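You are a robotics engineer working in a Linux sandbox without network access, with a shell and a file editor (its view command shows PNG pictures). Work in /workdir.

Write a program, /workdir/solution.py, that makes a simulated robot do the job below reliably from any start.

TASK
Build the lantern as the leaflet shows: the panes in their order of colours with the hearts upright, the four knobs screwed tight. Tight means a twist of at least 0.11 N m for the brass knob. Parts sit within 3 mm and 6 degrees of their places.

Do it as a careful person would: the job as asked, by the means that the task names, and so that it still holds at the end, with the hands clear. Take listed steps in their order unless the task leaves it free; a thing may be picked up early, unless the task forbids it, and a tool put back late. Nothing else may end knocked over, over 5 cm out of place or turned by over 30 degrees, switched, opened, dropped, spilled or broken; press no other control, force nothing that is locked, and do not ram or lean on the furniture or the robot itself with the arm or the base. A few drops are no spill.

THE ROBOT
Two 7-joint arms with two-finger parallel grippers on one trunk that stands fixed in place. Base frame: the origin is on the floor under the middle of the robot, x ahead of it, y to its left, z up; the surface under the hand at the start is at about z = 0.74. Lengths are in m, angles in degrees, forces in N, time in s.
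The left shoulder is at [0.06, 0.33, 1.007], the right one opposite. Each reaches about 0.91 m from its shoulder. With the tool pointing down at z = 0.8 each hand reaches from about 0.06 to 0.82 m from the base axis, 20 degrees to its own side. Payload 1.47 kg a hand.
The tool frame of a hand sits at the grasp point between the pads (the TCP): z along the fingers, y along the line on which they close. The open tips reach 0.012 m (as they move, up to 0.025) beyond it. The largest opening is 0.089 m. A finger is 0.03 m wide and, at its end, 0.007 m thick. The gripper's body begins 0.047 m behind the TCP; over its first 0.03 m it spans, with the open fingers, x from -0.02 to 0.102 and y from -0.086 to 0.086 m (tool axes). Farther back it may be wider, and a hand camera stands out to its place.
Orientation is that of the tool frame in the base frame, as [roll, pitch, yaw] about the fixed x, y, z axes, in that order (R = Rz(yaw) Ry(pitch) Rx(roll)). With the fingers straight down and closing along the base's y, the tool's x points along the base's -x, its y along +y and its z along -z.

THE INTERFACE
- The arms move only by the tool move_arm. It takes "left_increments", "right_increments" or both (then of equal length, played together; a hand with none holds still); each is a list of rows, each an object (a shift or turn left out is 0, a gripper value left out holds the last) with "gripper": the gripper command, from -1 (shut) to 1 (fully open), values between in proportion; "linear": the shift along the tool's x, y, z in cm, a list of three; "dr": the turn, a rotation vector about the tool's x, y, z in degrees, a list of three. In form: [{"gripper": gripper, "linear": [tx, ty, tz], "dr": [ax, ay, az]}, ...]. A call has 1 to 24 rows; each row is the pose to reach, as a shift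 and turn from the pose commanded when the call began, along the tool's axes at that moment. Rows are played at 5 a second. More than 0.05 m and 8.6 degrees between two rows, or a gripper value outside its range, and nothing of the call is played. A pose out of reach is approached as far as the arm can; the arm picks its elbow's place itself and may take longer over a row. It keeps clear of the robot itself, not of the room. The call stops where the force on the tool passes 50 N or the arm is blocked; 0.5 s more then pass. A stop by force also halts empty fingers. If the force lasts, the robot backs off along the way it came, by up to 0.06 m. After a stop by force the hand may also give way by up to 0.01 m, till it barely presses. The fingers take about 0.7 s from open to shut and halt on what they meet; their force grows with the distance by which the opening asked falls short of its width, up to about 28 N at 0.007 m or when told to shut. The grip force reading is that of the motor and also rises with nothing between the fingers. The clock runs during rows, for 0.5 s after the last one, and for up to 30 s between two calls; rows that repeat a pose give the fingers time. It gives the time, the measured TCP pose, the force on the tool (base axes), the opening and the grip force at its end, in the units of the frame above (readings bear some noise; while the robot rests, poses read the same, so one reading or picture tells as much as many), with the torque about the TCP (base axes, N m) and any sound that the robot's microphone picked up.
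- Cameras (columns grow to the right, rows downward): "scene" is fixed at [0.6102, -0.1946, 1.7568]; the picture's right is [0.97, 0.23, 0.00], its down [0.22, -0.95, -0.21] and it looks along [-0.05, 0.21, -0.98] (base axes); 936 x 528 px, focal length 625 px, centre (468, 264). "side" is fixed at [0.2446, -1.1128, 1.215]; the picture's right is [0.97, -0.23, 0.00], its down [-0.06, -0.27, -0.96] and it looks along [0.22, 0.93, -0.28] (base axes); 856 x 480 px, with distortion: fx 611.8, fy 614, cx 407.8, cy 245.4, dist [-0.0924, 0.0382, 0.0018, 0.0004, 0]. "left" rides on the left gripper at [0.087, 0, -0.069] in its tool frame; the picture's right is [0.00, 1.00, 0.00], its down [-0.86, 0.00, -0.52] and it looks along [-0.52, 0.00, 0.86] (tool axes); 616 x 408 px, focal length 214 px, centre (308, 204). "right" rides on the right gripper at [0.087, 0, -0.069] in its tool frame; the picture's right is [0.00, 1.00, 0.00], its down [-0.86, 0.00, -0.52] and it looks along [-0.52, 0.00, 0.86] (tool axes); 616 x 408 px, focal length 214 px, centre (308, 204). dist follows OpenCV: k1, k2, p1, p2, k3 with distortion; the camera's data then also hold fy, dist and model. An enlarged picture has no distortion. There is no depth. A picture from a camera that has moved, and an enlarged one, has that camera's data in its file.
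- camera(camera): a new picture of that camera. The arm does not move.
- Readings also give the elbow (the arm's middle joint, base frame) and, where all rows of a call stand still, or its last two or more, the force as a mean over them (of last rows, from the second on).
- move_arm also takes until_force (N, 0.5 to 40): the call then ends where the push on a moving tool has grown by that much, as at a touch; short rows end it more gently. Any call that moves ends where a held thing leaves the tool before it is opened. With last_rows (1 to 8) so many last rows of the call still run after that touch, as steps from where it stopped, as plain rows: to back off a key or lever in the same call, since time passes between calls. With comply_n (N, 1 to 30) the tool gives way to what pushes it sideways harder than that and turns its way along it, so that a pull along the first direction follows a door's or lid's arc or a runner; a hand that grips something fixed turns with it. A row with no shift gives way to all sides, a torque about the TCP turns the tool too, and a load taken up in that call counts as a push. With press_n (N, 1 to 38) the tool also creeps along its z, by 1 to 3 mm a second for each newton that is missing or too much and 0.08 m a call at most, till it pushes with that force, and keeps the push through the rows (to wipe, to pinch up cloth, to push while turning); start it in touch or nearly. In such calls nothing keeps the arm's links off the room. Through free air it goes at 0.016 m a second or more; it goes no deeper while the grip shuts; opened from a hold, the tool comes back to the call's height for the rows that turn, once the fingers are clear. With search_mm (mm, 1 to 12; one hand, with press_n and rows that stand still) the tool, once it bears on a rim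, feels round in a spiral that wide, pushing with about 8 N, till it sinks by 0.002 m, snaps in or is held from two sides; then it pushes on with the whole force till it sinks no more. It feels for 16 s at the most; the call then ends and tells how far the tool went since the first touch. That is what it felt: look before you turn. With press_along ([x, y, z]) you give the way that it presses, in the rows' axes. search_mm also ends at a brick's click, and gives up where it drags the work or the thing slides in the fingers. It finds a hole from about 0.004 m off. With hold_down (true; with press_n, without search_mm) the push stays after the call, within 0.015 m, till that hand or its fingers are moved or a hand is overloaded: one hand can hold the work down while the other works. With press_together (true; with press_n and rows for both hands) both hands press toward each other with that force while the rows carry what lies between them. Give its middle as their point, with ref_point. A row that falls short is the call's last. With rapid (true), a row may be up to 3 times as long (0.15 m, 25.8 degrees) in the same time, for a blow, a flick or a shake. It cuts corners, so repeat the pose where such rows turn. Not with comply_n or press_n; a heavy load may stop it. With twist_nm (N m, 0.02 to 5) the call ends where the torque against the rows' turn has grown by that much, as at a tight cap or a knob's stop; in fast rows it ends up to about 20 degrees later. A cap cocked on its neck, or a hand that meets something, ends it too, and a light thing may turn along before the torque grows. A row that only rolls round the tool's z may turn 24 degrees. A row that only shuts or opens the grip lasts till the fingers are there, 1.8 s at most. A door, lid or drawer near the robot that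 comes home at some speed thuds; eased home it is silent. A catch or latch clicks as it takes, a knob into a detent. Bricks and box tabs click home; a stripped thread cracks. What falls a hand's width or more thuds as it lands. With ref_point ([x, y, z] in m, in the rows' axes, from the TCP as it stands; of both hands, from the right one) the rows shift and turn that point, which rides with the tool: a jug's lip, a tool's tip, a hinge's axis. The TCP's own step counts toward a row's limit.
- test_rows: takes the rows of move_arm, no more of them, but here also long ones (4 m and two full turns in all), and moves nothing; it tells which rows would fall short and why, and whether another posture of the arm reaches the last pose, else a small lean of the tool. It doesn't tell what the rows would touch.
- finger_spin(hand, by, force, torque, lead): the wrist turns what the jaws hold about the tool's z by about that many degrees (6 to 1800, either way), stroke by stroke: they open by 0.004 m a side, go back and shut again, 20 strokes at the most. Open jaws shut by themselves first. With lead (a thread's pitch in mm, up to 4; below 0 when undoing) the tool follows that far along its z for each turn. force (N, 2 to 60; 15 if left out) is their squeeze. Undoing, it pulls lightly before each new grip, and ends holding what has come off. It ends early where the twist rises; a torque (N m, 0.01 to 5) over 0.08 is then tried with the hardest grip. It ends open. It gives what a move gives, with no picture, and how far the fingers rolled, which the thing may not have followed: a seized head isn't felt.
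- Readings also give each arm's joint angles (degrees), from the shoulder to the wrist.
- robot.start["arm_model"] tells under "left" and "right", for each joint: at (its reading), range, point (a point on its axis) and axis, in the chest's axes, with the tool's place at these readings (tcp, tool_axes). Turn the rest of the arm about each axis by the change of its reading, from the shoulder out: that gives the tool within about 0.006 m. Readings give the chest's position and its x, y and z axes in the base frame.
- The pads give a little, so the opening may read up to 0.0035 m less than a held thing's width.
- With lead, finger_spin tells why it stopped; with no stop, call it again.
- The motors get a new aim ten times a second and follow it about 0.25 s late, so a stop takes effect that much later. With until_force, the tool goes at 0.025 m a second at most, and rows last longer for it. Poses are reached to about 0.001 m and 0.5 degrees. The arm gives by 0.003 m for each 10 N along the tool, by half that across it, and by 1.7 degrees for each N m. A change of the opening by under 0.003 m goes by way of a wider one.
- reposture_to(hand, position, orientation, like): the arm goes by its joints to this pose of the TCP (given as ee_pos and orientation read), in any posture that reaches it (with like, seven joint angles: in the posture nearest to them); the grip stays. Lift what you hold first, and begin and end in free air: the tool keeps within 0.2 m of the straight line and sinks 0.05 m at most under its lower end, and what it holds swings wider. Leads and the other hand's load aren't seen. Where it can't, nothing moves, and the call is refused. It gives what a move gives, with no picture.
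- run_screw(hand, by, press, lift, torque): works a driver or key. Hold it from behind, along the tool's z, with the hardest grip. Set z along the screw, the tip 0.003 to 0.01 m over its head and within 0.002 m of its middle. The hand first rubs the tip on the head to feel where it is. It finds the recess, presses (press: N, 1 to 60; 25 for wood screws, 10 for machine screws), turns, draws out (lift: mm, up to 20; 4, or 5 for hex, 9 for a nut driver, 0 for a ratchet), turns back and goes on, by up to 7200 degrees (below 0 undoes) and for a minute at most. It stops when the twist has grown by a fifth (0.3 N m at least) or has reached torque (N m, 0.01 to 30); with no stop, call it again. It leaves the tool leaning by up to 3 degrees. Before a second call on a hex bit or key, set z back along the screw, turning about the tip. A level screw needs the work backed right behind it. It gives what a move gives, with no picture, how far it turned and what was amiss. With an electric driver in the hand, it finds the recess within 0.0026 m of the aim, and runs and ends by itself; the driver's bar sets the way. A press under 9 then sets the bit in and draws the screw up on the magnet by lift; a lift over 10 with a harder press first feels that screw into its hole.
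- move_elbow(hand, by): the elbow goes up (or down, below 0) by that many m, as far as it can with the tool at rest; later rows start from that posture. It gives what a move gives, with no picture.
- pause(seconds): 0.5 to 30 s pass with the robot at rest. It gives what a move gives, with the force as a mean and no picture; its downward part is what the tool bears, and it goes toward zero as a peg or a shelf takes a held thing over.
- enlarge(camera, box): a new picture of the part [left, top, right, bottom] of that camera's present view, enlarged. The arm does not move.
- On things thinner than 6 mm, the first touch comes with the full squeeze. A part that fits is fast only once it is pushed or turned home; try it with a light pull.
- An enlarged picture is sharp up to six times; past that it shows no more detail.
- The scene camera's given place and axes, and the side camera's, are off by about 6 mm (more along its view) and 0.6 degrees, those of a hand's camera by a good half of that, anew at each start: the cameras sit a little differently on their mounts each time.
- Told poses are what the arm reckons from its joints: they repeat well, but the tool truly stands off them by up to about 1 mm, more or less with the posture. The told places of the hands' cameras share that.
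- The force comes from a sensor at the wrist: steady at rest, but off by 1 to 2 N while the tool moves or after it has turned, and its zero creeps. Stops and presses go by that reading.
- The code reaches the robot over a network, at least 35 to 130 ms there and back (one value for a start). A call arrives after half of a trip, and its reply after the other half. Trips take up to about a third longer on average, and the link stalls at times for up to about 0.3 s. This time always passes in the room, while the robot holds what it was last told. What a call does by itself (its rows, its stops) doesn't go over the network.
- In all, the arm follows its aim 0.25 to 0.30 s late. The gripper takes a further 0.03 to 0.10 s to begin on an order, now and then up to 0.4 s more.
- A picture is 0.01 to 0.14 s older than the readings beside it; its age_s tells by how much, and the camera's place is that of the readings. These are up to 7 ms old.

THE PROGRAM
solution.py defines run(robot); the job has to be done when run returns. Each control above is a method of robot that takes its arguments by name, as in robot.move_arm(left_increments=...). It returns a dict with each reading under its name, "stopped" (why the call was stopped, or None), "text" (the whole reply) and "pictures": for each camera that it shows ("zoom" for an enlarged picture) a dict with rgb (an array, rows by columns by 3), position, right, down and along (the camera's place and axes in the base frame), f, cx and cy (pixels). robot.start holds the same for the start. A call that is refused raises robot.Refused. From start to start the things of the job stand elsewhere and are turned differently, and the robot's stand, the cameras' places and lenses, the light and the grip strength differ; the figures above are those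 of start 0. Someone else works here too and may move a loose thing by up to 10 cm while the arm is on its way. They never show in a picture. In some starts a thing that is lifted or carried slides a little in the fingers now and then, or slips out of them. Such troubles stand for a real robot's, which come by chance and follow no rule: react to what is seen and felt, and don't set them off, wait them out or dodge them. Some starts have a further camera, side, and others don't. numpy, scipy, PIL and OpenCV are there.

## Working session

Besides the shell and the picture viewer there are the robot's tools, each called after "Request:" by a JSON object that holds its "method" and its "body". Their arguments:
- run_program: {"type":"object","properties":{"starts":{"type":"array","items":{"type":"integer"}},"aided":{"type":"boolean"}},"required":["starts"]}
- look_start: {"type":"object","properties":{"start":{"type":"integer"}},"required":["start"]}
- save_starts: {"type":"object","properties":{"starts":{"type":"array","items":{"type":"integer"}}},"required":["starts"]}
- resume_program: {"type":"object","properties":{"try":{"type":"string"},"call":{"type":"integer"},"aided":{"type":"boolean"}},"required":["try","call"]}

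Start 0 reads:
time: 0.0
left_ee_pos: [0.4448, 0.1276, 1.0072]
left_orientation: [-180.0, 0.0, 180.0]
left_wrist_force: [0.0, 0.0, 0.0]
left_wrist_torque: [0.0, 0.0, 0.0]
left_grip_width: 0.0889
left_finger_force: 0.1
left_joint angles: [40.5, -8.1, -12.0, 118.9, -1.8, 69.0, -150.7]
left_elbow: [0.074, 0.332, 1.304]
right_ee_pos: [0.413, -0.2096, 1.0868]
right_orientation: [179.9, -0.1, 179.9]
right_wrist_force: [0.0, 0.0, 0.0]
right_wrist_torque: [0.0, 0.0, 0.0]
right_grip_width: 0.0889
right_finger_force: 0.0
right_joint angles: [79.4, -32.4, -44.8, 116.5, -22.1, 87.9, -139.5]
right_elbow: [0.0731, -0.4598, 1.2741]
chest position: [-0.0002, 0.0002, 1.0071]
chest axes: [[1.0, 0.0004, 0.0], [-0.0004, 1.0, 0.0], [0.0, 0.0, 1.0]]
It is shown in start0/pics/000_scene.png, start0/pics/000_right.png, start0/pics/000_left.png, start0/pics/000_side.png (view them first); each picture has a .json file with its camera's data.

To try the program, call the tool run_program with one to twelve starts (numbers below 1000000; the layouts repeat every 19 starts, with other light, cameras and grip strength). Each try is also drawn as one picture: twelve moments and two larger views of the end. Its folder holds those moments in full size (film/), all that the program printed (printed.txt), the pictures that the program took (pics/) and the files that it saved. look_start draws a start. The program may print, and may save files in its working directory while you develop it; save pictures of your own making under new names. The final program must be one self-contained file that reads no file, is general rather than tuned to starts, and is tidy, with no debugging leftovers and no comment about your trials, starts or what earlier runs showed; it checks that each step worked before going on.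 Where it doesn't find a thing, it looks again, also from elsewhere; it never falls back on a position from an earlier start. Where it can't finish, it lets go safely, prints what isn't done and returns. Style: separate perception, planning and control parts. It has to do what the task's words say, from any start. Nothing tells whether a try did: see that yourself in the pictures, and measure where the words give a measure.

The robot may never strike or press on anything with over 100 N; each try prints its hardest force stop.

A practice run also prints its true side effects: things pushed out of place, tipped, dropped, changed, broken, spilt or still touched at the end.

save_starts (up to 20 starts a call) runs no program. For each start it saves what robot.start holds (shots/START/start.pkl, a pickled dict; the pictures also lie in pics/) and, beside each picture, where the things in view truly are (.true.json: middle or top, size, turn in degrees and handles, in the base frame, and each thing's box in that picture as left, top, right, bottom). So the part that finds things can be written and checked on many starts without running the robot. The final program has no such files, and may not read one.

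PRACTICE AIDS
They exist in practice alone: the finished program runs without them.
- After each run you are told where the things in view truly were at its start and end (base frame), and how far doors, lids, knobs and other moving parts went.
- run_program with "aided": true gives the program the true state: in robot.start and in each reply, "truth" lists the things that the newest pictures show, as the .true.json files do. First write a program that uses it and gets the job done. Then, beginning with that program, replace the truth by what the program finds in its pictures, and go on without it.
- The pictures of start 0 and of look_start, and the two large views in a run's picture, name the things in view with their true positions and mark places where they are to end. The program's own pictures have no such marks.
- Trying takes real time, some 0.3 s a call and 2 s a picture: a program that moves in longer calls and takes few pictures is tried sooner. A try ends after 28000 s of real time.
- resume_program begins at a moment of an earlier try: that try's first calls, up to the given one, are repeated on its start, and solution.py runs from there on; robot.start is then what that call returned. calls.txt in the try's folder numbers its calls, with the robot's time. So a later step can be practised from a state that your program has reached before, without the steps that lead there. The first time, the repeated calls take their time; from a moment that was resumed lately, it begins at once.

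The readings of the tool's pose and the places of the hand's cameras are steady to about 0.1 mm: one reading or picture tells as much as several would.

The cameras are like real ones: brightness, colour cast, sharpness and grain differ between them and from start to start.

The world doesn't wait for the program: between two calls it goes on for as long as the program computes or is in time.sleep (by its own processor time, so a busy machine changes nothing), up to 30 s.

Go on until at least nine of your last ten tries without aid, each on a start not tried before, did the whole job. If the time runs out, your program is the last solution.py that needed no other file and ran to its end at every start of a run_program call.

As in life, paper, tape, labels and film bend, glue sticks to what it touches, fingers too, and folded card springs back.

```bash
cd /workdir; ls -laR . | head -50; for f in start0/pics/*.json; do echo $f; cat $f; echo; done; nproc; free -g; python3 -c "import cv2, scipy, numpy; print(cv2.__version__, scipy.__version__, numpy.__version__)"; pip list 2>/dev/null
```

```text
.:
total 16
drwxr-xr-x  4 agent agent 4096 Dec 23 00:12 .
drwxr-xr-x 22 root  root  4096 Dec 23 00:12 ..
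drwxr-xr-x  2 agent agent 4096 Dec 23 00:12 pics
drwxr-xr-x  3 agent agent 4096 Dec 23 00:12 start0

./pics:
total 8
drwxr-xr-x 2 agent agent 4096 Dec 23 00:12 .
drwxr-xr-x 4 agent agent 4096 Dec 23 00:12 ..

./start0:
total 12
drwxr-xr-x 3 agent agent 4096 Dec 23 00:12 .
drwxr-xr-x 4 agent agent 4096 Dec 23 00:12 ..
drwxr-xr-x 2 agent agent 4096 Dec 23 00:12 pics

./start0/pics:
total 1980
drwxr-xr-x 2 agent agent   4096 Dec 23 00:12 .
drwxr-xr-x 3 agent agent   4096 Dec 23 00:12 ..
-rw-r--r-- 1 agent agent    193 Jan  1  1970 000_left.json
-rw-r--r-- 1 agent agent 329569 Jan  1  1970 000_left.png
-rw-r--r-- 1 agent agent    197 Jan  1  1970 000_right.json
-rw-r--r-- 1 agent agent 355818 Jan  1  1970 000_right.png
-rw-r--r-- 1 agent agent    198 Jan  1  1970 000_scene.json
-rw-r--r-- 1 agent agent 719982 Jan  1  1970 000_scene.png
-rw-r--r-- 1 agent agent    272 Jan  1  1970 000_side.json
-rw-r--r-- 1 agent agent 589897 Jan  1  1970 000_side.png
start0/pics/000_left.json
{"position": [0.3589, 0.127, 1.0774], "right": [-0.0008, 1.0, -0.0003], "down": [0.8547, 0.0008, 0.519], "along": [0.519, 0.0001, -0.8547], "f": 214.0, "cx": 308.0, "cy": 204.0, "age_s": 0.031}
start0/pics/000_right.json
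{"position": [0.3256, -0.2097, 1.156], "right": [0.0026, 1.0, -0.0002], "down": [0.8555, -0.0021, 0.5178], "along": [0.5178, -0.0015, -0.8555], "f": 214.0, "cx": 308.0, "cy": 204.0, "age_s": 0.036}
start0/pics/000_scene.json
{"position": [0.6102, -0.1946, 1.7568], "right": [0.9743, 0.2254, 0.0], "down": [0.2203, -0.9522, -0.2117], "along": [-0.0477, 0.2063, -0.9773], "f": 625.3, "cx": 468.0, "cy": 264.0, "age_s": 0.047}
start0/pics/000_side.json
{"position": [0.2446, -1.1128, 1.215], "right": [0.9734, -0.2289, 0.0], "down": [-0.0641, -0.2726, -0.96], "along": [0.2198, 0.9345, -0.28], "f": 611.8, "cx": 407.8, "cy": 245.4, "fy": 614.0, "dist": [-0.0924, 0.0382, 0.0018, 0.0004, 0], "model": "radial", "age_s": 0.056}
2
               total        used        free      shared  buff/cache   available
Mem:               3           0           3           0           0           3
Swap:              0           0           0
4.12.0 1.16.1 2.3.5
```

View /workdir/start0/pics/000_scene.png

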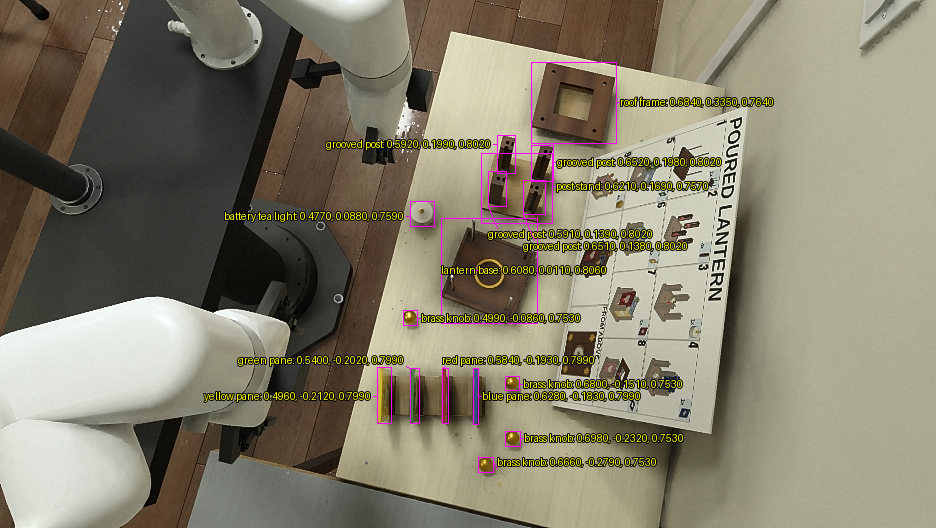

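View /workdir/start0/pics/000_right.png

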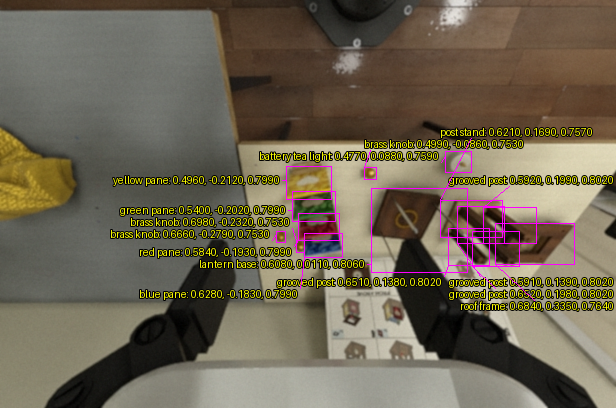

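View /workdir/start0/pics/000_left.png

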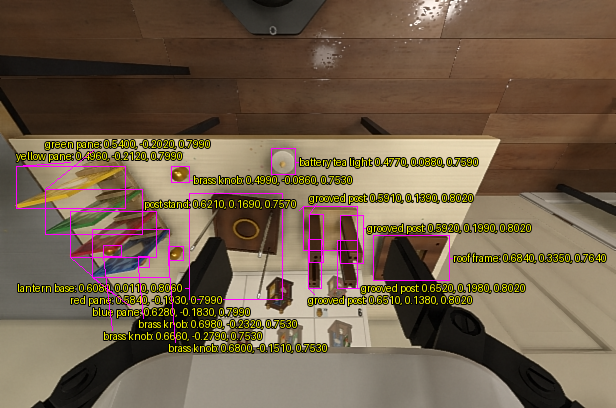

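View /workdir/start0/pics/000_side.png

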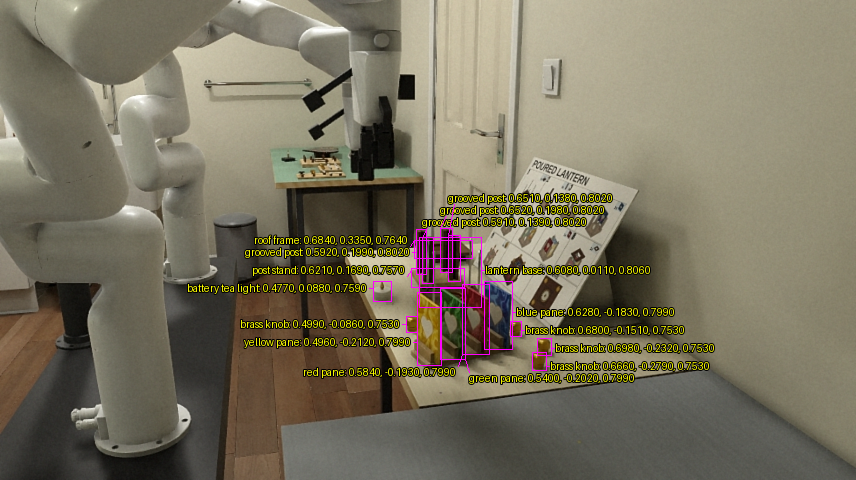

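Request:
{"method": "save_starts", "body": {"starts": [0,1,2,3,4,5,6,7,8,9,10,11,12,13,14,15,16,17,18]}}

```text
shots/0: start.pkl, pics/000_scene.true.json, pics/000_right.true.json, pics/000_left.true.json, pics/000_side.true.json
shots/1: start.pkl, pics/000_scene.true.json, pics/000_right.true.json, pics/000_left.true.json, pics/000_side.true.json
shots/2: start.pkl, pics/000_scene.true.json, pics/000_right.true.json, pics/000_left.true.json, pics/000_side.true.json
shots/3: start.pkl, pics/000_scene.true.json, pics/000_right.true.json, pics/000_left.true.json, pics/000_side.true.json
shots/4: start.pkl, pics/000_scene.true.json, pics/000_right.true.json, pics/000_left.true.json, pics/000_side.true.json
shots/5: start.pkl, pics/000_scene.true.json, pics/000_right.true.json, pics/000_left.true.json, pics/000_side.true.json
shots/6: start.pkl, pics/000_scene.true.json, pics/000_right.true.json, pics/000_left.true.json, pics/000_side.true.json
shots/7: start.pkl, pics/000_scene.true.json, pics/000_right.true.json, pics/000_left.true.json, pics/000_side.true.json
shots/8: start.pkl, pics/000_scene.true.json, pics/000_right.true.json, pics/000_left.true.json, pics/000_side.true.json
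shots/9: start.pkl, pics/000_scene.true.json, pics/000_right.true.json, pics/000_left.true.json, pics/000_side.true.json
shots/10: start.pkl, pics/000_scene.true.json, pics/000_right.true.json, pics/000_left.true.json, pics/000_side.true.json
shots/11: start.pkl, pics/000_scene.true.json, pics/000_right.true.json, pics/000_left.true.json, pics/000_side.true.json
shots/12: start.pkl, pics/000_scene.true.json, pics/000_right.true.json, pics/000_left.true.json, pics/000_side.true.json
shots/13: start.pkl, pics/000_scene.true.json, pics/000_right.true.json, pics/000_left.true.json, pics/000_side.true.json
shots/14: start.pkl, pics/000_scene.true.json, pics/000_right.true.json, pics/000_left.true.json, pics/000_side.true.json
shots/15: start.pkl, pics/000_scene.true.json, pics/000_right.true.json, pics/000_left.true.json, pics/000_side.true.json
shots/16: start.pkl, pics/000_scene.true.json, pics/000_right.true.json, pics/000_left.true.json, pics/000_side.true.json
shots/17: start.pkl, pics/000_scene.true.json, pics/000_right.true.json, pics/000_left.true.json, pics/000_side.true.json
shots/18: start.pkl, pics/000_scene.true.json, pics/000_right.true.json, pics/000_left.true.json, pics/000_side.true.json
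```

```bash
cd /workdir; ls -R shots | head -40; cat shots/0/pics/*scene*.true.json
```

```text
shots:
0
1
10
11
12
13
14
15
16
17
18
2
3
4
5
6
7
8
9

shots/0:
pics
start.pkl

shots/0/pics:
000_left.json
000_left.png
000_left.true.json
000_right.json
000_right.png
000_right.true.json
000_scene.json
000_scene.png
000_scene.true.json
000_side.json
000_side.png
000_side.true.json

shots/1:
{"time_s": 0.0, "things": [{"name": "lantern base", "centre": [0.608, 0.011, 0.806], "size": [0.122, 0.122, 0.133], "yaw": -8.0, "tilt": 0, "foot_top_z": [0.74, 0.873], "box": [441, 218, 537, 323]}, {"name": "grooved post", "centre": [0.592, 0.199, 0.802], "size": [0.02, 0.02, 0.1], "yaw": -91.0, "tilt": 0, "foot_top_z": [0.752, 0.852], "box": [497, 135, 515, 173]}, {"name": "grooved post", "centre": [0.591, 0.139, 0.802], "size": [0.02, 0.02, 0.1], "yaw": -1.0, "tilt": 0, "foot_top_z": [0.752, 0.852], "box": [488, 171, 506, 206]}, {"name": "grooved post", "centre": [0.652, 0.198, 0.802], "size": [0.02, 0.02, 0.1], "yaw": -91.0, "tilt": 0, "foot_top_z": [0.752, 0.852], "box": [531, 145, 553, 181]}, {"name": "grooved post", "centre": [0.651, 0.138, 0.802], "size": [0.02, 0.02, 0.1], "yaw": 179.0, "tilt": 0, "foot_top_z": [0.752, 0.852], "box": [523, 180, 545, 214]}, {"name": "red pane", "centre": [0.584, -0.193, 0.799], "size": [0.077, 0.005, 0.099], "yaw": -78.0, "tilt": 0, "foot_top_z": [0.75, 0.849], "box": [442, 368, 448, 423]}, {"name": "yellow pane", "centre": [0.496, -0.212, 0.799], "size": [0.077, 0.005, 0.099], "yaw": -78.0, "tilt": 0, "foot_top_z": [0.75, 0.849], "box": [377, 367, 391, 423]}, {"name": "blue pane", "centre": [0.628, -0.183, 0.799], "size": [0.077, 0.005, 0.099], "yaw": -78.0, "tilt": 0, "foot_top_z": [0.75, 0.849], "box": [473, 368, 478, 424]}, {"name": "green pane",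 "centre": [0.54, -0.202, 0.799], "size": [0.077, 0.005, 0.099], "yaw": -78.0, "tilt": 0, "foot_top_z": [0.75, 0.849], "box": [410, 368, 419, 423]}, {"name": "battery tea light", "centre": [0.477, 0.088, 0.759], "size": [0.038, 0.038, 0.038], "yaw": -135.0, "tilt": 0, "foot_top_z": [0.74, 0.778], "box": [410, 201, 434, 226]}, {"name": "roof frame", "centre": [0.684, 0.335, 0.764], "size": [0.122, 0.122, 0.008], "yaw": -91.0, "tilt": 0, "foot_top_z": [0.76, 0.768], "box": [531, 62, 616, 143]}, {"name": "brass knob", "centre": [0.499, -0.086, 0.753], "size": [0.022, 0.022, 0.026], "yaw": -174.0, "tilt": 0, "foot_top_z": [0.74, 0.766], "box": [403, 310, 417, 325]}, {"name": "brass knob", "centre": [0.698, -0.232, 0.753], "size": [0.022, 0.022, 0.026], "yaw": 38.0, "tilt": 0, "foot_top_z": [0.74, 0.766], "box": [505, 431, 520, 446]}, {"name": "brass knob", "centre": [0.666, -0.279, 0.753], "size": [0.022, 0.022, 0.026], "yaw": 137.0, "tilt": 0, "foot_top_z": [0.74, 0.766], "box": [478, 457, 493, 472]}, {"name": "brass knob", "centre": [0.68, -0.151, 0.753], "size": [0.022, 0.022, 0.026], "yaw": -11.0, "tilt": 0, "foot_top_z": [0.74, 0.766], "box": [505, 376, 519, 390]}, {"name": "post stand", "centre": [0.621, 0.169, 0.757], "size": [0.1, 0.1, 0.034], "yaw": -91.0, "tilt": 0, "foot_top_z": [0.74, 0.774], "box": [481, 153, 552, 223]}]}
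```

```bash
cd /workdir; cat > /tmp/a.py <<'E'
import pickle, json, numpy as np
from PIL import Image
s=pickle.load(open('shots/0/start.pkl','rb'))
for k,v in s.items():
    if k=='pictures':
        for c,p in v.items(): print(c,{a:(b if a!='rgb' else b.shape) for a,b in p.items()})
    else: print(k,v)
for i in range(19):
    s=pickle.load(open(f'shots/{i}/start.pkl','rb'))
    print('---',i,list(s['pictures']),s['left_ee_pos'],s['right_ee_pos'],s['chest position'] if 'chest position' in s else None)
    for c,p in s['pictures'].items(): print('   ',c,p['rgb'].shape,p['position'],p['along'],p['f'],p.get('dist'))
    T={}
    for c in ['scene']:
        for t in json.load(open(f'shots/{i}/pics/000_{c}.true.json'))['things']:
            print('     ',t['name'],t['centre'],t['size'],t['yaw'],t['tilt'],t['foot_top_z'])
E
python3 /tmp/a.py > /tmp/a.txt; head -c 14000 /tmp/a.txt
```

```text
stopped None
text time: 0.0
left_ee_pos: [0.4448, 0.1276, 1.0072]
left_orientation: [-180.0, 0.0, 180.0]
left_wrist_force: [0.0, 0.0, 0.0]
left_wrist_torque: [0.0, 0.0, 0.0]
left_grip_width: 0.0889
left_finger_force: 0.1
left_joint angles: [40.5, -8.1, -12.0, 118.9, -1.8, 69.0, -150.7]
left_elbow: [0.074, 0.332, 1.304]
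right_ee_pos: [0.413, -0.2096, 1.0868]
right_orientation: [179.9, -0.1, 179.9]
right_wrist_force: [0.0, 0.0, 0.0]
right_wrist_torque: [0.0, 0.0, 0.0]
right_grip_width: 0.0889
right_finger_force: 0.0
right_joint angles: [79.4, -32.4, -44.8, 116.5, -22.1, 87.9, -139.5]
right_elbow: [0.0731, -0.4598, 1.2741]
chest position: [-0.0002, 0.0002, 1.0071]
chest axes: [[1.0, 0.0004, 0.0], [-0.0004, 1.0, 0.0], [0.0, 0.0, 1.0]]
time 0.0
left_ee_pos [0.4448, 0.1276, 1.0072]
left_orientation [-180.0, 0.0, 180.0]
left_wrist_force [0.0, 0.0, 0.0]
left_wrist_torque [0.0, 0.0, 0.0]
left_grip_width 0.0889
left_finger_force 0.1
left_joint angles [40.5, -8.1, -12.0, 118.9, -1.8, 69.0, -150.7]
left_elbow [0.074, 0.332, 1.304]
right_ee_pos [0.413, -0.2096, 1.0868]
right_orientation [179.9, -0.1, 179.9]
right_wrist_force [0.0, 0.0, 0.0]
right_wrist_torque [0.0, 0.0, 0.0]
right_grip_width 0.0889
right_finger_force 0.0
right_joint angles [79.4, -32.4, -44.8, 116.5, -22.1, 87.9, -139.5]
right_elbow [0.0731, -0.4598, 1.2741]
chest position [-0.0002, 0.0002, 1.0071]
chest axes [[1.0, 0.0004, 0.0], [-0.0004, 1.0, 0.0], [0.0, 0.0, 1.0]]
scene {'position': array([ 0.6102, -0.1946,  1.7568]), 'right': array([0.9743, 0.2254, 0.    ]), 'down': array([ 0.2203, -0.9522, -0.2117]), 'along': array([-0.0477,  0.2063, -0.9773]), 'f': 625.3, 'cx': 468.0, 'cy': 264.0, 'age_s': 0.047, 'rgb': (528, 936, 3)}
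right {'position': array([ 0.3256, -0.2097,  1.156 ]), 'right': array([ 2.6e-03,  1.0e+00, -2.0e-04]), 'down': array([ 0.8555, -0.0021,  0.5178]), 'along': array([ 0.5178, -0.0015, -0.8555]), 'f': 214.0, 'cx': 308.0, 'cy': 204.0, 'age_s': 0.036, 'rgb': (408, 616, 3)}
left {'position': array([0.3589, 0.127 , 1.0774]), 'right': array([-8.e-04,  1.e+00, -3.e-04]), 'down': array([8.547e-01, 8.000e-04, 5.190e-01]), 'along': array([ 5.190e-01,  1.000e-04, -8.547e-01]), 'f': 214.0, 'cx': 308.0, 'cy': 204.0, 'age_s': 0.031, 'rgb': (408, 616, 3)}
side {'position': array([ 0.2446, -1.1128,  1.215 ]), 'right': array([ 0.9734, -0.2289,  0.    ]), 'down': array([-0.0641, -0.2726, -0.96  ]), 'along': array([ 0.2198,  0.9345, -0.28  ]), 'f': 611.8, 'cx': 407.8, 'cy': 245.4, 'fy': 614.0, 'dist': array([-0.0924,  0.0382,  0.0018,  0.0004,  0.    ]), 'model': 'radial', 'age_s': 0.056, 'rgb': (480, 856, 3)}
arm_model {'left': {'at': [40.48, -8.11, -11.98, 118.92, -1.84, 69.05, -150.71], 'range': [[-175.0, 175.0], [-116.0, 118.0], [-175.0, 175.0], [-3.0, 181.0], [-175.0, 175.0], [-95.0, 178.0], [-175.0, 175.0]], 'point': [[0.06, 0.33, 0.0], [0.06, 0.33, 0.0], [0.0285, 0.3568, 0.2901], [0.0743, 0.3321, 0.2973], [0.3787, 0.1644, 0.247], [0.3787, 0.1644, 0.247], [0.445, 0.1273, 0.15]], 'axis': [[0.0, 0.0, -1.0], [0.6492, 0.7606, 0.0], [0.1074, -0.0916, -0.99], [0.4787, 0.8775, -0.0293], [-0.8146, 0.4564, 0.358], [0.489, 0.8723, 0.0006], [0.0001, -0.0008, 1.0]], 'slides': [False, False, False, False, False, False, False], 'tcp': [0.445, 0.1274, 0.0002], 'tool_axes': [[-1.0, -0.0002, 0.0001], [-0.0002, 1.0, 0.0008], [-0.0001, 0.0008, -1.0]]}, 'right': {'at': [79.4, -32.37, -44.75, 116.52, -22.07, 87.9, -139.54], 'range': [[-175.0, 175.0], [-116.0, 118.0], [-175.0, 175.0], [-3.0, 181.0], [-175.0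, 175.0], [-95.0, 178.0], [-175.0, 175.0]], 'point': [[0.06, -0.33, 0.0], [0.06, -0.33, 0.0], [0.0311, -0.4842, 0.2475], [0.0733, -0.4601, 0.2674], [0.3552, -0.2592, 0.3265], [0.3552, -0.2592, 0.3265], [0.413, -0.2099, 0.2295]], 'axis': [[0.0, 0.0, 1.0], [-0.9829, 0.184, 0.0], [-0.0985, -0.5263, 0.8446], [-0.5886, 0.7151, 0.377], [0.7619, 0.6466, -0.0368], [-0.647, 0.7625, 0.0016], [-0.0012, 0.0011, -1.0]], 'slides': [False, False, False, False, False, False, False], 'tcp': [0.4128, -0.2097, 0.0797], 'tool_axes': [[-1.0, 0.0025, 0.0012], [0.0025, 1.0, 0.0011], [-0.0012, 0.0011, -1.0]]}}
--- 0 ['scene', 'right', 'left', 'side'] [0.4448, 0.1276, 1.0072] [0.413, -0.2096, 1.0868] [-0.0002, 0.0002, 1.0071]
    scene (528, 936, 3) [ 0.6102 -0.1946  1.7568] [-0.0477  0.2063 -0.9773] 625.3 None
    right (408, 616, 3) [ 0.3256 -0.2097  1.156 ] [ 0.5178 -0.0015 -0.8555] 214.0 None
    left (408, 616, 3) [0.3589 0.127  1.0774] [ 5.190e-01  1.000e-04 -8.547e-01] 214.0 None
    side (480, 856, 3) [ 0.2446 -1.1128  1.215 ] [ 0.2198  0.9345 -0.28  ] 611.8 [-0.0924  0.0382  0.0018  0.0004  0.    ]
      lantern base [0.608, 0.011, 0.806] [0.122, 0.122, 0.133] -8.0 0 [0.74, 0.873]
      grooved post [0.592, 0.199, 0.802] [0.02, 0.02, 0.1] -91.0 0 [0.752, 0.852]
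      grooved post [0.591, 0.139, 0.802] [0.02, 0.02, 0.1] -1.0 0 [0.752, 0.852]
      grooved post [0.652, 0.198, 0.802] [0.02, 0.02, 0.1] -91.0 0 [0.752, 0.852]
      grooved post [0.651, 0.138, 0.802] [0.02, 0.02, 0.1] 179.0 0 [0.752, 0.852]
      red pane [0.584, -0.193, 0.799] [0.077, 0.005, 0.099] -78.0 0 [0.75, 0.849]
      yellow pane [0.496, -0.212, 0.799] [0.077, 0.005, 0.099] -78.0 0 [0.75, 0.849]
      blue pane [0.628, -0.183, 0.799] [0.077, 0.005, 0.099] -78.0 0 [0.75, 0.849]
      green pane [0.54, -0.202, 0.799] [0.077, 0.005, 0.099] -78.0 0 [0.75, 0.849]
      battery tea light [0.477, 0.088, 0.759] [0.038, 0.038, 0.038] -135.0 0 [0.74, 0.778]
      roof frame [0.684, 0.335, 0.764] [0.122, 0.122, 0.008] -91.0 0 [0.76, 0.768]
      brass knob [0.499, -0.086, 0.753] [0.022, 0.022, 0.026] -174.0 0 [0.74, 0.766]
      brass knob [0.698, -0.232, 0.753] [0.022, 0.022, 0.026] 38.0 0 [0.74, 0.766]
      brass knob [0.666, -0.279, 0.753] [0.022, 0.022, 0.026] 137.0 0 [0.74, 0.766]
      brass knob [0.68, -0.151, 0.753] [0.022, 0.022, 0.026] -11.0 0 [0.74, 0.766]
      post stand [0.621, 0.169, 0.757] [0.1, 0.1, 0.034] -91.0 0 [0.74, 0.774]
--- 1 ['scene', 'right', 'left', 'side'] [0.4158, 0.2042, 1.0916] [0.3769, -0.5752, 1.0666] [-0.0001, 0.0001, 1.0068]
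    scene (528, 936, 3) [0.2449 0.024  1.8952] [ 0.2515  0.022  -0.9676] 725.3 None
    right (408, 616, 3) [ 0.2915 -0.575   1.1327] [ 0.5161  0.0014 -0.8565] 214.0 None
    left (408, 616, 3) [0.3292 0.2036 1.1613] [ 0.5171  0.0012 -0.8559] 214.0 None
    side (480, 856, 3) [0.1277 1.1825 1.3498] [ 0.3225 -0.8587 -0.3984] 611.8 [-0.0924  0.0382  0.0018  0.0004  0.    ]
      lantern base [0.634, 0.072, 0.806] [0.122, 0.122, 0.133] -100.0 0 [0.74, 0.873]
      grooved post [0.624, 0.281, 0.802] [0.02, 0.02, 0.1] -93.0 0 [0.752, 0.852]
      grooved post [0.621, 0.221, 0.802] [0.02, 0.02, 0.1] -3.0 0 [0.752, 0.852]
      grooved post [0.684, 0.278, 0.802] [0.02, 0.02, 0.1] -93.0 0 [0.752, 0.852]
      grooved post [0.68, 0.218, 0.802] [0.02, 0.02, 0.1] 177.0 0 [0.752, 0.852]
      red pane [0.647, -0.135, 0.799] [0.077, 0.005, 0.099] -89.0 0 [0.75, 0.849]
      yellow pane [0.557, -0.136, 0.799] [0.077, 0.005, 0.099] -89.0 0 [0.75, 0.849]
      blue pane [0.692, -0.135, 0.799] [0.077, 0.005, 0.099] -89.0 0 [0.75, 0.849]
      green pane [0.602, -0.135, 0.799] [0.077, 0.005, 0.099] -89.0 0 [0.75, 0.849]
      battery tea light [0.518, 0.112, 0.759] [0.038, 0.038, 0.038] -9.0 0 [0.74, 0.778]
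      roof frame [0.648, 0.41, 0.764] [0.122, 0.122, 0.008] -99.0 0 [0.76, 0.768]
      brass knob [0.578, -0.251, 0.753] [0.022, 0.022, 0.026] 159.0 0 [0.74, 0.766]
      brass knob [0.63, -0.065, 0.753] [0.022, 0.022, 0.026] 10.0 0 [0.74, 0.766]
      brass knob [0.691, -0.055, 0.753] [0.022, 0.022, 0.026] 156.0 0 [0.74, 0.766]
      brass knob [0.69, -0.211, 0.753] [0.022, 0.022, 0.026] 27.0 0 [0.74, 0.766]
      post stand [0.652, 0.25, 0.757] [0.1, 0.1, 0.034] -93.0 0 [0.74, 0.774]
--- 2 ['scene', 'right', 'left', 'side'] [0.4126, 0.2088, 1.0927] [0.4522, -0.0985, 1.0065] [-0.0002, -0.0002, 1.007]
    scene (528, 936, 3) [ 0.537  -0.1963  1.7128] [-0.1072  0.2477 -0.9629] 596.1 None
    right (408, 616, 3) [ 0.3657 -0.0991  1.0758] [ 0.516   0.0011 -0.8566] 214.0 None
    left (408, 616, 3) [0.3268 0.2096 1.1632] [ 0.5152  0.0022 -0.8571] 214.0 None
    side (480, 856, 3) [ 0.289  -0.6685  1.1967] [ 0.2083  0.8867 -0.4128] 562.3 [-0.0924  0.0382  0.0018  0.0004  0.    ]
      lantern base [0.567, 0.075, 0.806] [0.122, 0.122, 0.133] 112.0 0 [0.74, 0.873]
      grooved post [0.575, 0.274, 0.802] [0.02, 0.02, 0.1] -87.0 0 [0.752, 0.852]
      grooved post [0.578, 0.214, 0.802] [0.02, 0.02, 0.1] 3.0 0 [0.752, 0.852]
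      grooved post [0.635, 0.277, 0.802] [0.02, 0.02, 0.1] -87.0 0 [0.752, 0.852]
      grooved post [0.638, 0.217, 0.802] [0.02, 0.02, 0.1] -177.0 0 [0.752, 0.852]
      red pane [0.567, -0.11, 0.799] [0.077, 0.005, 0.099] -90.0 0 [0.75, 0.849]
      yellow pane [0.477, -0.11, 0.799] [0.077, 0.005, 0.099] -90.0 0 [0.75, 0.849]
      blue pane [0.613, -0.11, 0.799] [0.077, 0.005, 0.099] -90.0 0 [0.75, 0.849]
      green pane [0.523, -0.11, 0.799] [0.077, 0.005, 0.099] -90.0 0 [0.75, 0.849]
      battery tea light [0.48, 0.202, 0.759] [0.038, 0.038, 0.038] 124.0 0 [0.74, 0.778]
      roof frame [0.655, 0.393, 0.764] [0.122, 0.122, 0.008] -84.0 0 [0.76, 0.768]
      brass knob [0.644, -0.034, 0.753] [0.022, 0.022, 0.026] -145.0 0 [0.74, 0.766]
      brass knob [0.505, -0.213, 0.753] [0.022, 0.022, 0.026] 28.0 0 [0.74, 0.766]
      brass knob [0.618, -0.177, 0.753] [0.022, 0.022, 0.026] -87.0 0 [0.74, 0.766]
      brass knob [0.562, -0.226, 0.753] [0.022, 0.022, 0.026] 98.0 0 [0.74, 0.766]
      pane rack [0.545, -0.11, 0.754] [0.06, 0.17, 0.028] -90.0 0 [0.74, 0.768]
--- 3 ['scene', 'right', 'left', 'side'] [0.4769, 0.2499, 1.009] [0.4243, -0.1849, 1.0256] [0.0, 0.0001, 1.007]
    scene (528, 936, 3) [0.2801 0.0414 1.7897] [ 0.1904 -0.0396 -0.9809] 642.9 None
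    right (408, 616, 3) [ 0.3379 -0.1856  1.0948] [ 0.5174  0.0014 -0.8557] 214.0 None
    left (408, 616, 3) [0.3906 0.2504 1.0791] [ 0.5183  0.005  -0.8552] 214.0 None
    side (480, 856, 3) [ 0.1947 -1.1184  1.1474] [ 0.233   0.9469 -0.2218] 611.8 [-0.0924  0.0382  0.0018  0.0004  0.    ]
      lantern base [0.595, 0.024, 0.806] [0.122, 0.122, 0.133] -90.0 0 [0.74, 0.873]
      grooved post [0.553, 0.217, 0.802] [0.02, 0.02, 0.1] -79.0 0 [0.752, 0.852]
      grooved post [0.565, 0.158, 0.802] [0.02, 0.02, 0.1] 11.0 0 [0.752, 0.852]
      grooved post [0.612, 0.229, 0.802] [0.02, 0.02, 0.1] -79.0 0 [0.752, 0.852]
      grooved post [0.624, 0.17, 0.802] [0.02, 0.02, 0.1] -169.0 0 [0.752, 0.852]
      red pane [0.61, -0.142, 0.799] [0.077, 0.005, 0.099] -93.0 0 [0.75, 0.849]
      yellow pane [0.52, -0.137, 0.799] [0.077, 0.005, 0.099] -93.0 0 [0.75, 0.849]
      blue pane [0.655, -0.145, 0.799] [0.077, 0.005, 0.099] -93.0 0 [0.75, 0.849]
      green pane [0.565, -0.14, 0.799] [0.077, 0.005, 0.099] -93.0 0 [0.75, 0.849]
      battery tea light [0.458, 0.166, 0.759] [0.038, 0.038, 0.038] 118.0 0 [0.74, 0.778]
      roof frame [0.54, 0.346, 0.764] [0.122, 0.122, 0.008] -69.0 0 [0.76, 0.768]
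      brass knob [0.637, -0.07, 0.753] [0.022, 0.022, 0.026] 141.0 0 [0.74, 0.766]
      brass knob [0.468, -0.175, 0.753] [0.022, 0.022, 0.026] -54.0 0 [0.74, 0.766]
      brass knob [0.47, -0.023, 0.753] [0.022, 0.022, 0.026] 100.0 0 [0.74, 0.766]
      brass knob [0.617, -0.285, 0.753] [0.022, 0.022, 0.026] 74.0 0 [0.74, 0.766]
      roof rest [0.54, 0.346, 0.75] [0.09, 0.1, 0.02] -69.0 0 [0.74, 0.76]
--- 4 ['scene', 'right', 'left', 'side'] [0.4394, 0.1453, 1.0283] [0.4189, -0.1974, 1.026] [0.0, -0.0001, 1.007]
    scene (528, 936, 3) [0.5048 0.034  1.8023] [-0.032  -0.004  -0.9995] 608.5 None
    right (408, 616, 3) [ 0.3329 -0.1979  1.095 ] [ 0.5169  0.0026 -0.8561] 214.0 None
    left (408, 616, 3) [0.3523 0.1462 1.0984] [ 0.5179  0.0009 -0.8554] 214.0 None
    side (480, 856, 3) [0.0541 0.8196 1.2224] [ 0.4392 -0.8014 -0.406 ] 598.9 [-0.0924  0.0382  0.0018  0.0004  0.    ]
      lantern base [0.599, 0.047, 0.806] [0.122, 0.122, 0.133] -82.0 0 [0.74, 0.873]
      grooved post [0.587, 0.249, 0.802] [0.02, 0.02, 0.1] -115.0 0 [0.752, 0.852]
      grooved post [0.561, 0.194, 0.802] [0.02, 0.02, 0.1] -25.0 0 [0.752, 0.852]
      grooved post [0.641, 0.223, 0.802] [0.02, 0.02, 0.1] -115.0 0 [0.752, 0.852]
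      grooved post [0.616, 0.169, 0.802] [0.02, 0.02, 0.1] 155.0 0 [0.752, 0.852]
      red pane [0.612, -0.151, 0.799] [0.077, 0.005, 0.099] -88.0 0 [0.75, 0.849]
      yellow pane [0.522, -0.154, 0.799] [0.077, 0.005, 0.099] -88.0 0 [0.75, 0.849]
      blue pane [0.657, -0.149, 0.799] [0.077, 0.005, 0.099] -88.0 0 [0.75, 0.849]
      green pane [0.567, -0.152, 0.799] [0.077, 0.005, 0.099] -88.0 0 [0.75, 0.849]
      battery tea light [0.454, 0.081, 0.759] [0.038, 0.038, 0.038] -142.0 0 [0.74, 0.778]
      roof frame [0.543, 0.376, 0.764] [0.122, 0.122, 0.008] -99.0 0 [0.76, 0.768]
      brass knob [0.473, 0.026, 0.753] [0.022, 0.022, 0.026] -5.0 0 [0.74, 0.766]
      brass knob [0.464, -0.234, 0.753] [0.022, 0.022, 0.026] 30.0 0 [0.74, 0.766]
      brass knob [0.63, -0.244, 0.753] [0.022, 0.022, 0.026] -125.0 0 [0.74, 0.766]
      brass knob [0.508, -0.082, 0.753] [0.022, 0.022, 0.026] -160.0 0 [0.74, 0.766]
      pane rack [0.589, -0.152, 0.754] [0.06, 0.17, 0.028] -88.0 0 [0.74, 0.768]
--- 5 ['scene', 'right', 'left', 'side'] [0.3749, 0.1129, 1.067] [0.4047, -0.2243, 1.032] [0.0001, -0.0, 1.0071]
    scene (528, 936, 3) [ 0.3136 -0.0551  1.8115] [ 0.2242  0.0562 -0.9729] 725.3 None
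    right (408, 616, 3) [ 0.318  -0.2247  1.1011] [ 0.5177 -0.0009 -0.8556] 214.0 None
    left (408, 616, 3) [0.2888 0.1135 1.1371] [ 5.169e-01  7.000e-04 -8.560e-01] 214.0 None
    side (480, 856, 3) [-0.2032  1.0496  1.1897] [ 0.604  -0.7638 -0.2277] 611.8 [-0.0924  0.0382  0.0018  0.0004  0.    ]
      lantern base [0.659, -0.027, 0.806] [0.122, 0.122, 0.133] -89.0 0 [0.74, 0.873]
      grooved post [0.592, 0.139, 0.802] [0.02, 0.02, 0.1] -55.0 0 [0.752, 0.852]
      grooved post [0.626, 0.09, 0.802] [0.02, 0.02, 0.1] 35.0 0 [0.752, 0.852]
      grooved post [0.641, 0
```

```bash
cd /workdir; mkdir -p v; cat > /tmp/m.py <<'E'
from PIL import Image
for k in range(0,19,6):
    W=Image.new('RGB',(1872,1584))
    for j,i in enumerate(range(k,min(k+6,19))):
        im=Image.open(f'shots/{i}/pics/000_scene.png')
        W.paste(im,((j%2)*936,(j//2)*528))
    W.save(f'v/scenes{k}.png')
E
python3 /tmp/m.py
```

```text
(no output)
```

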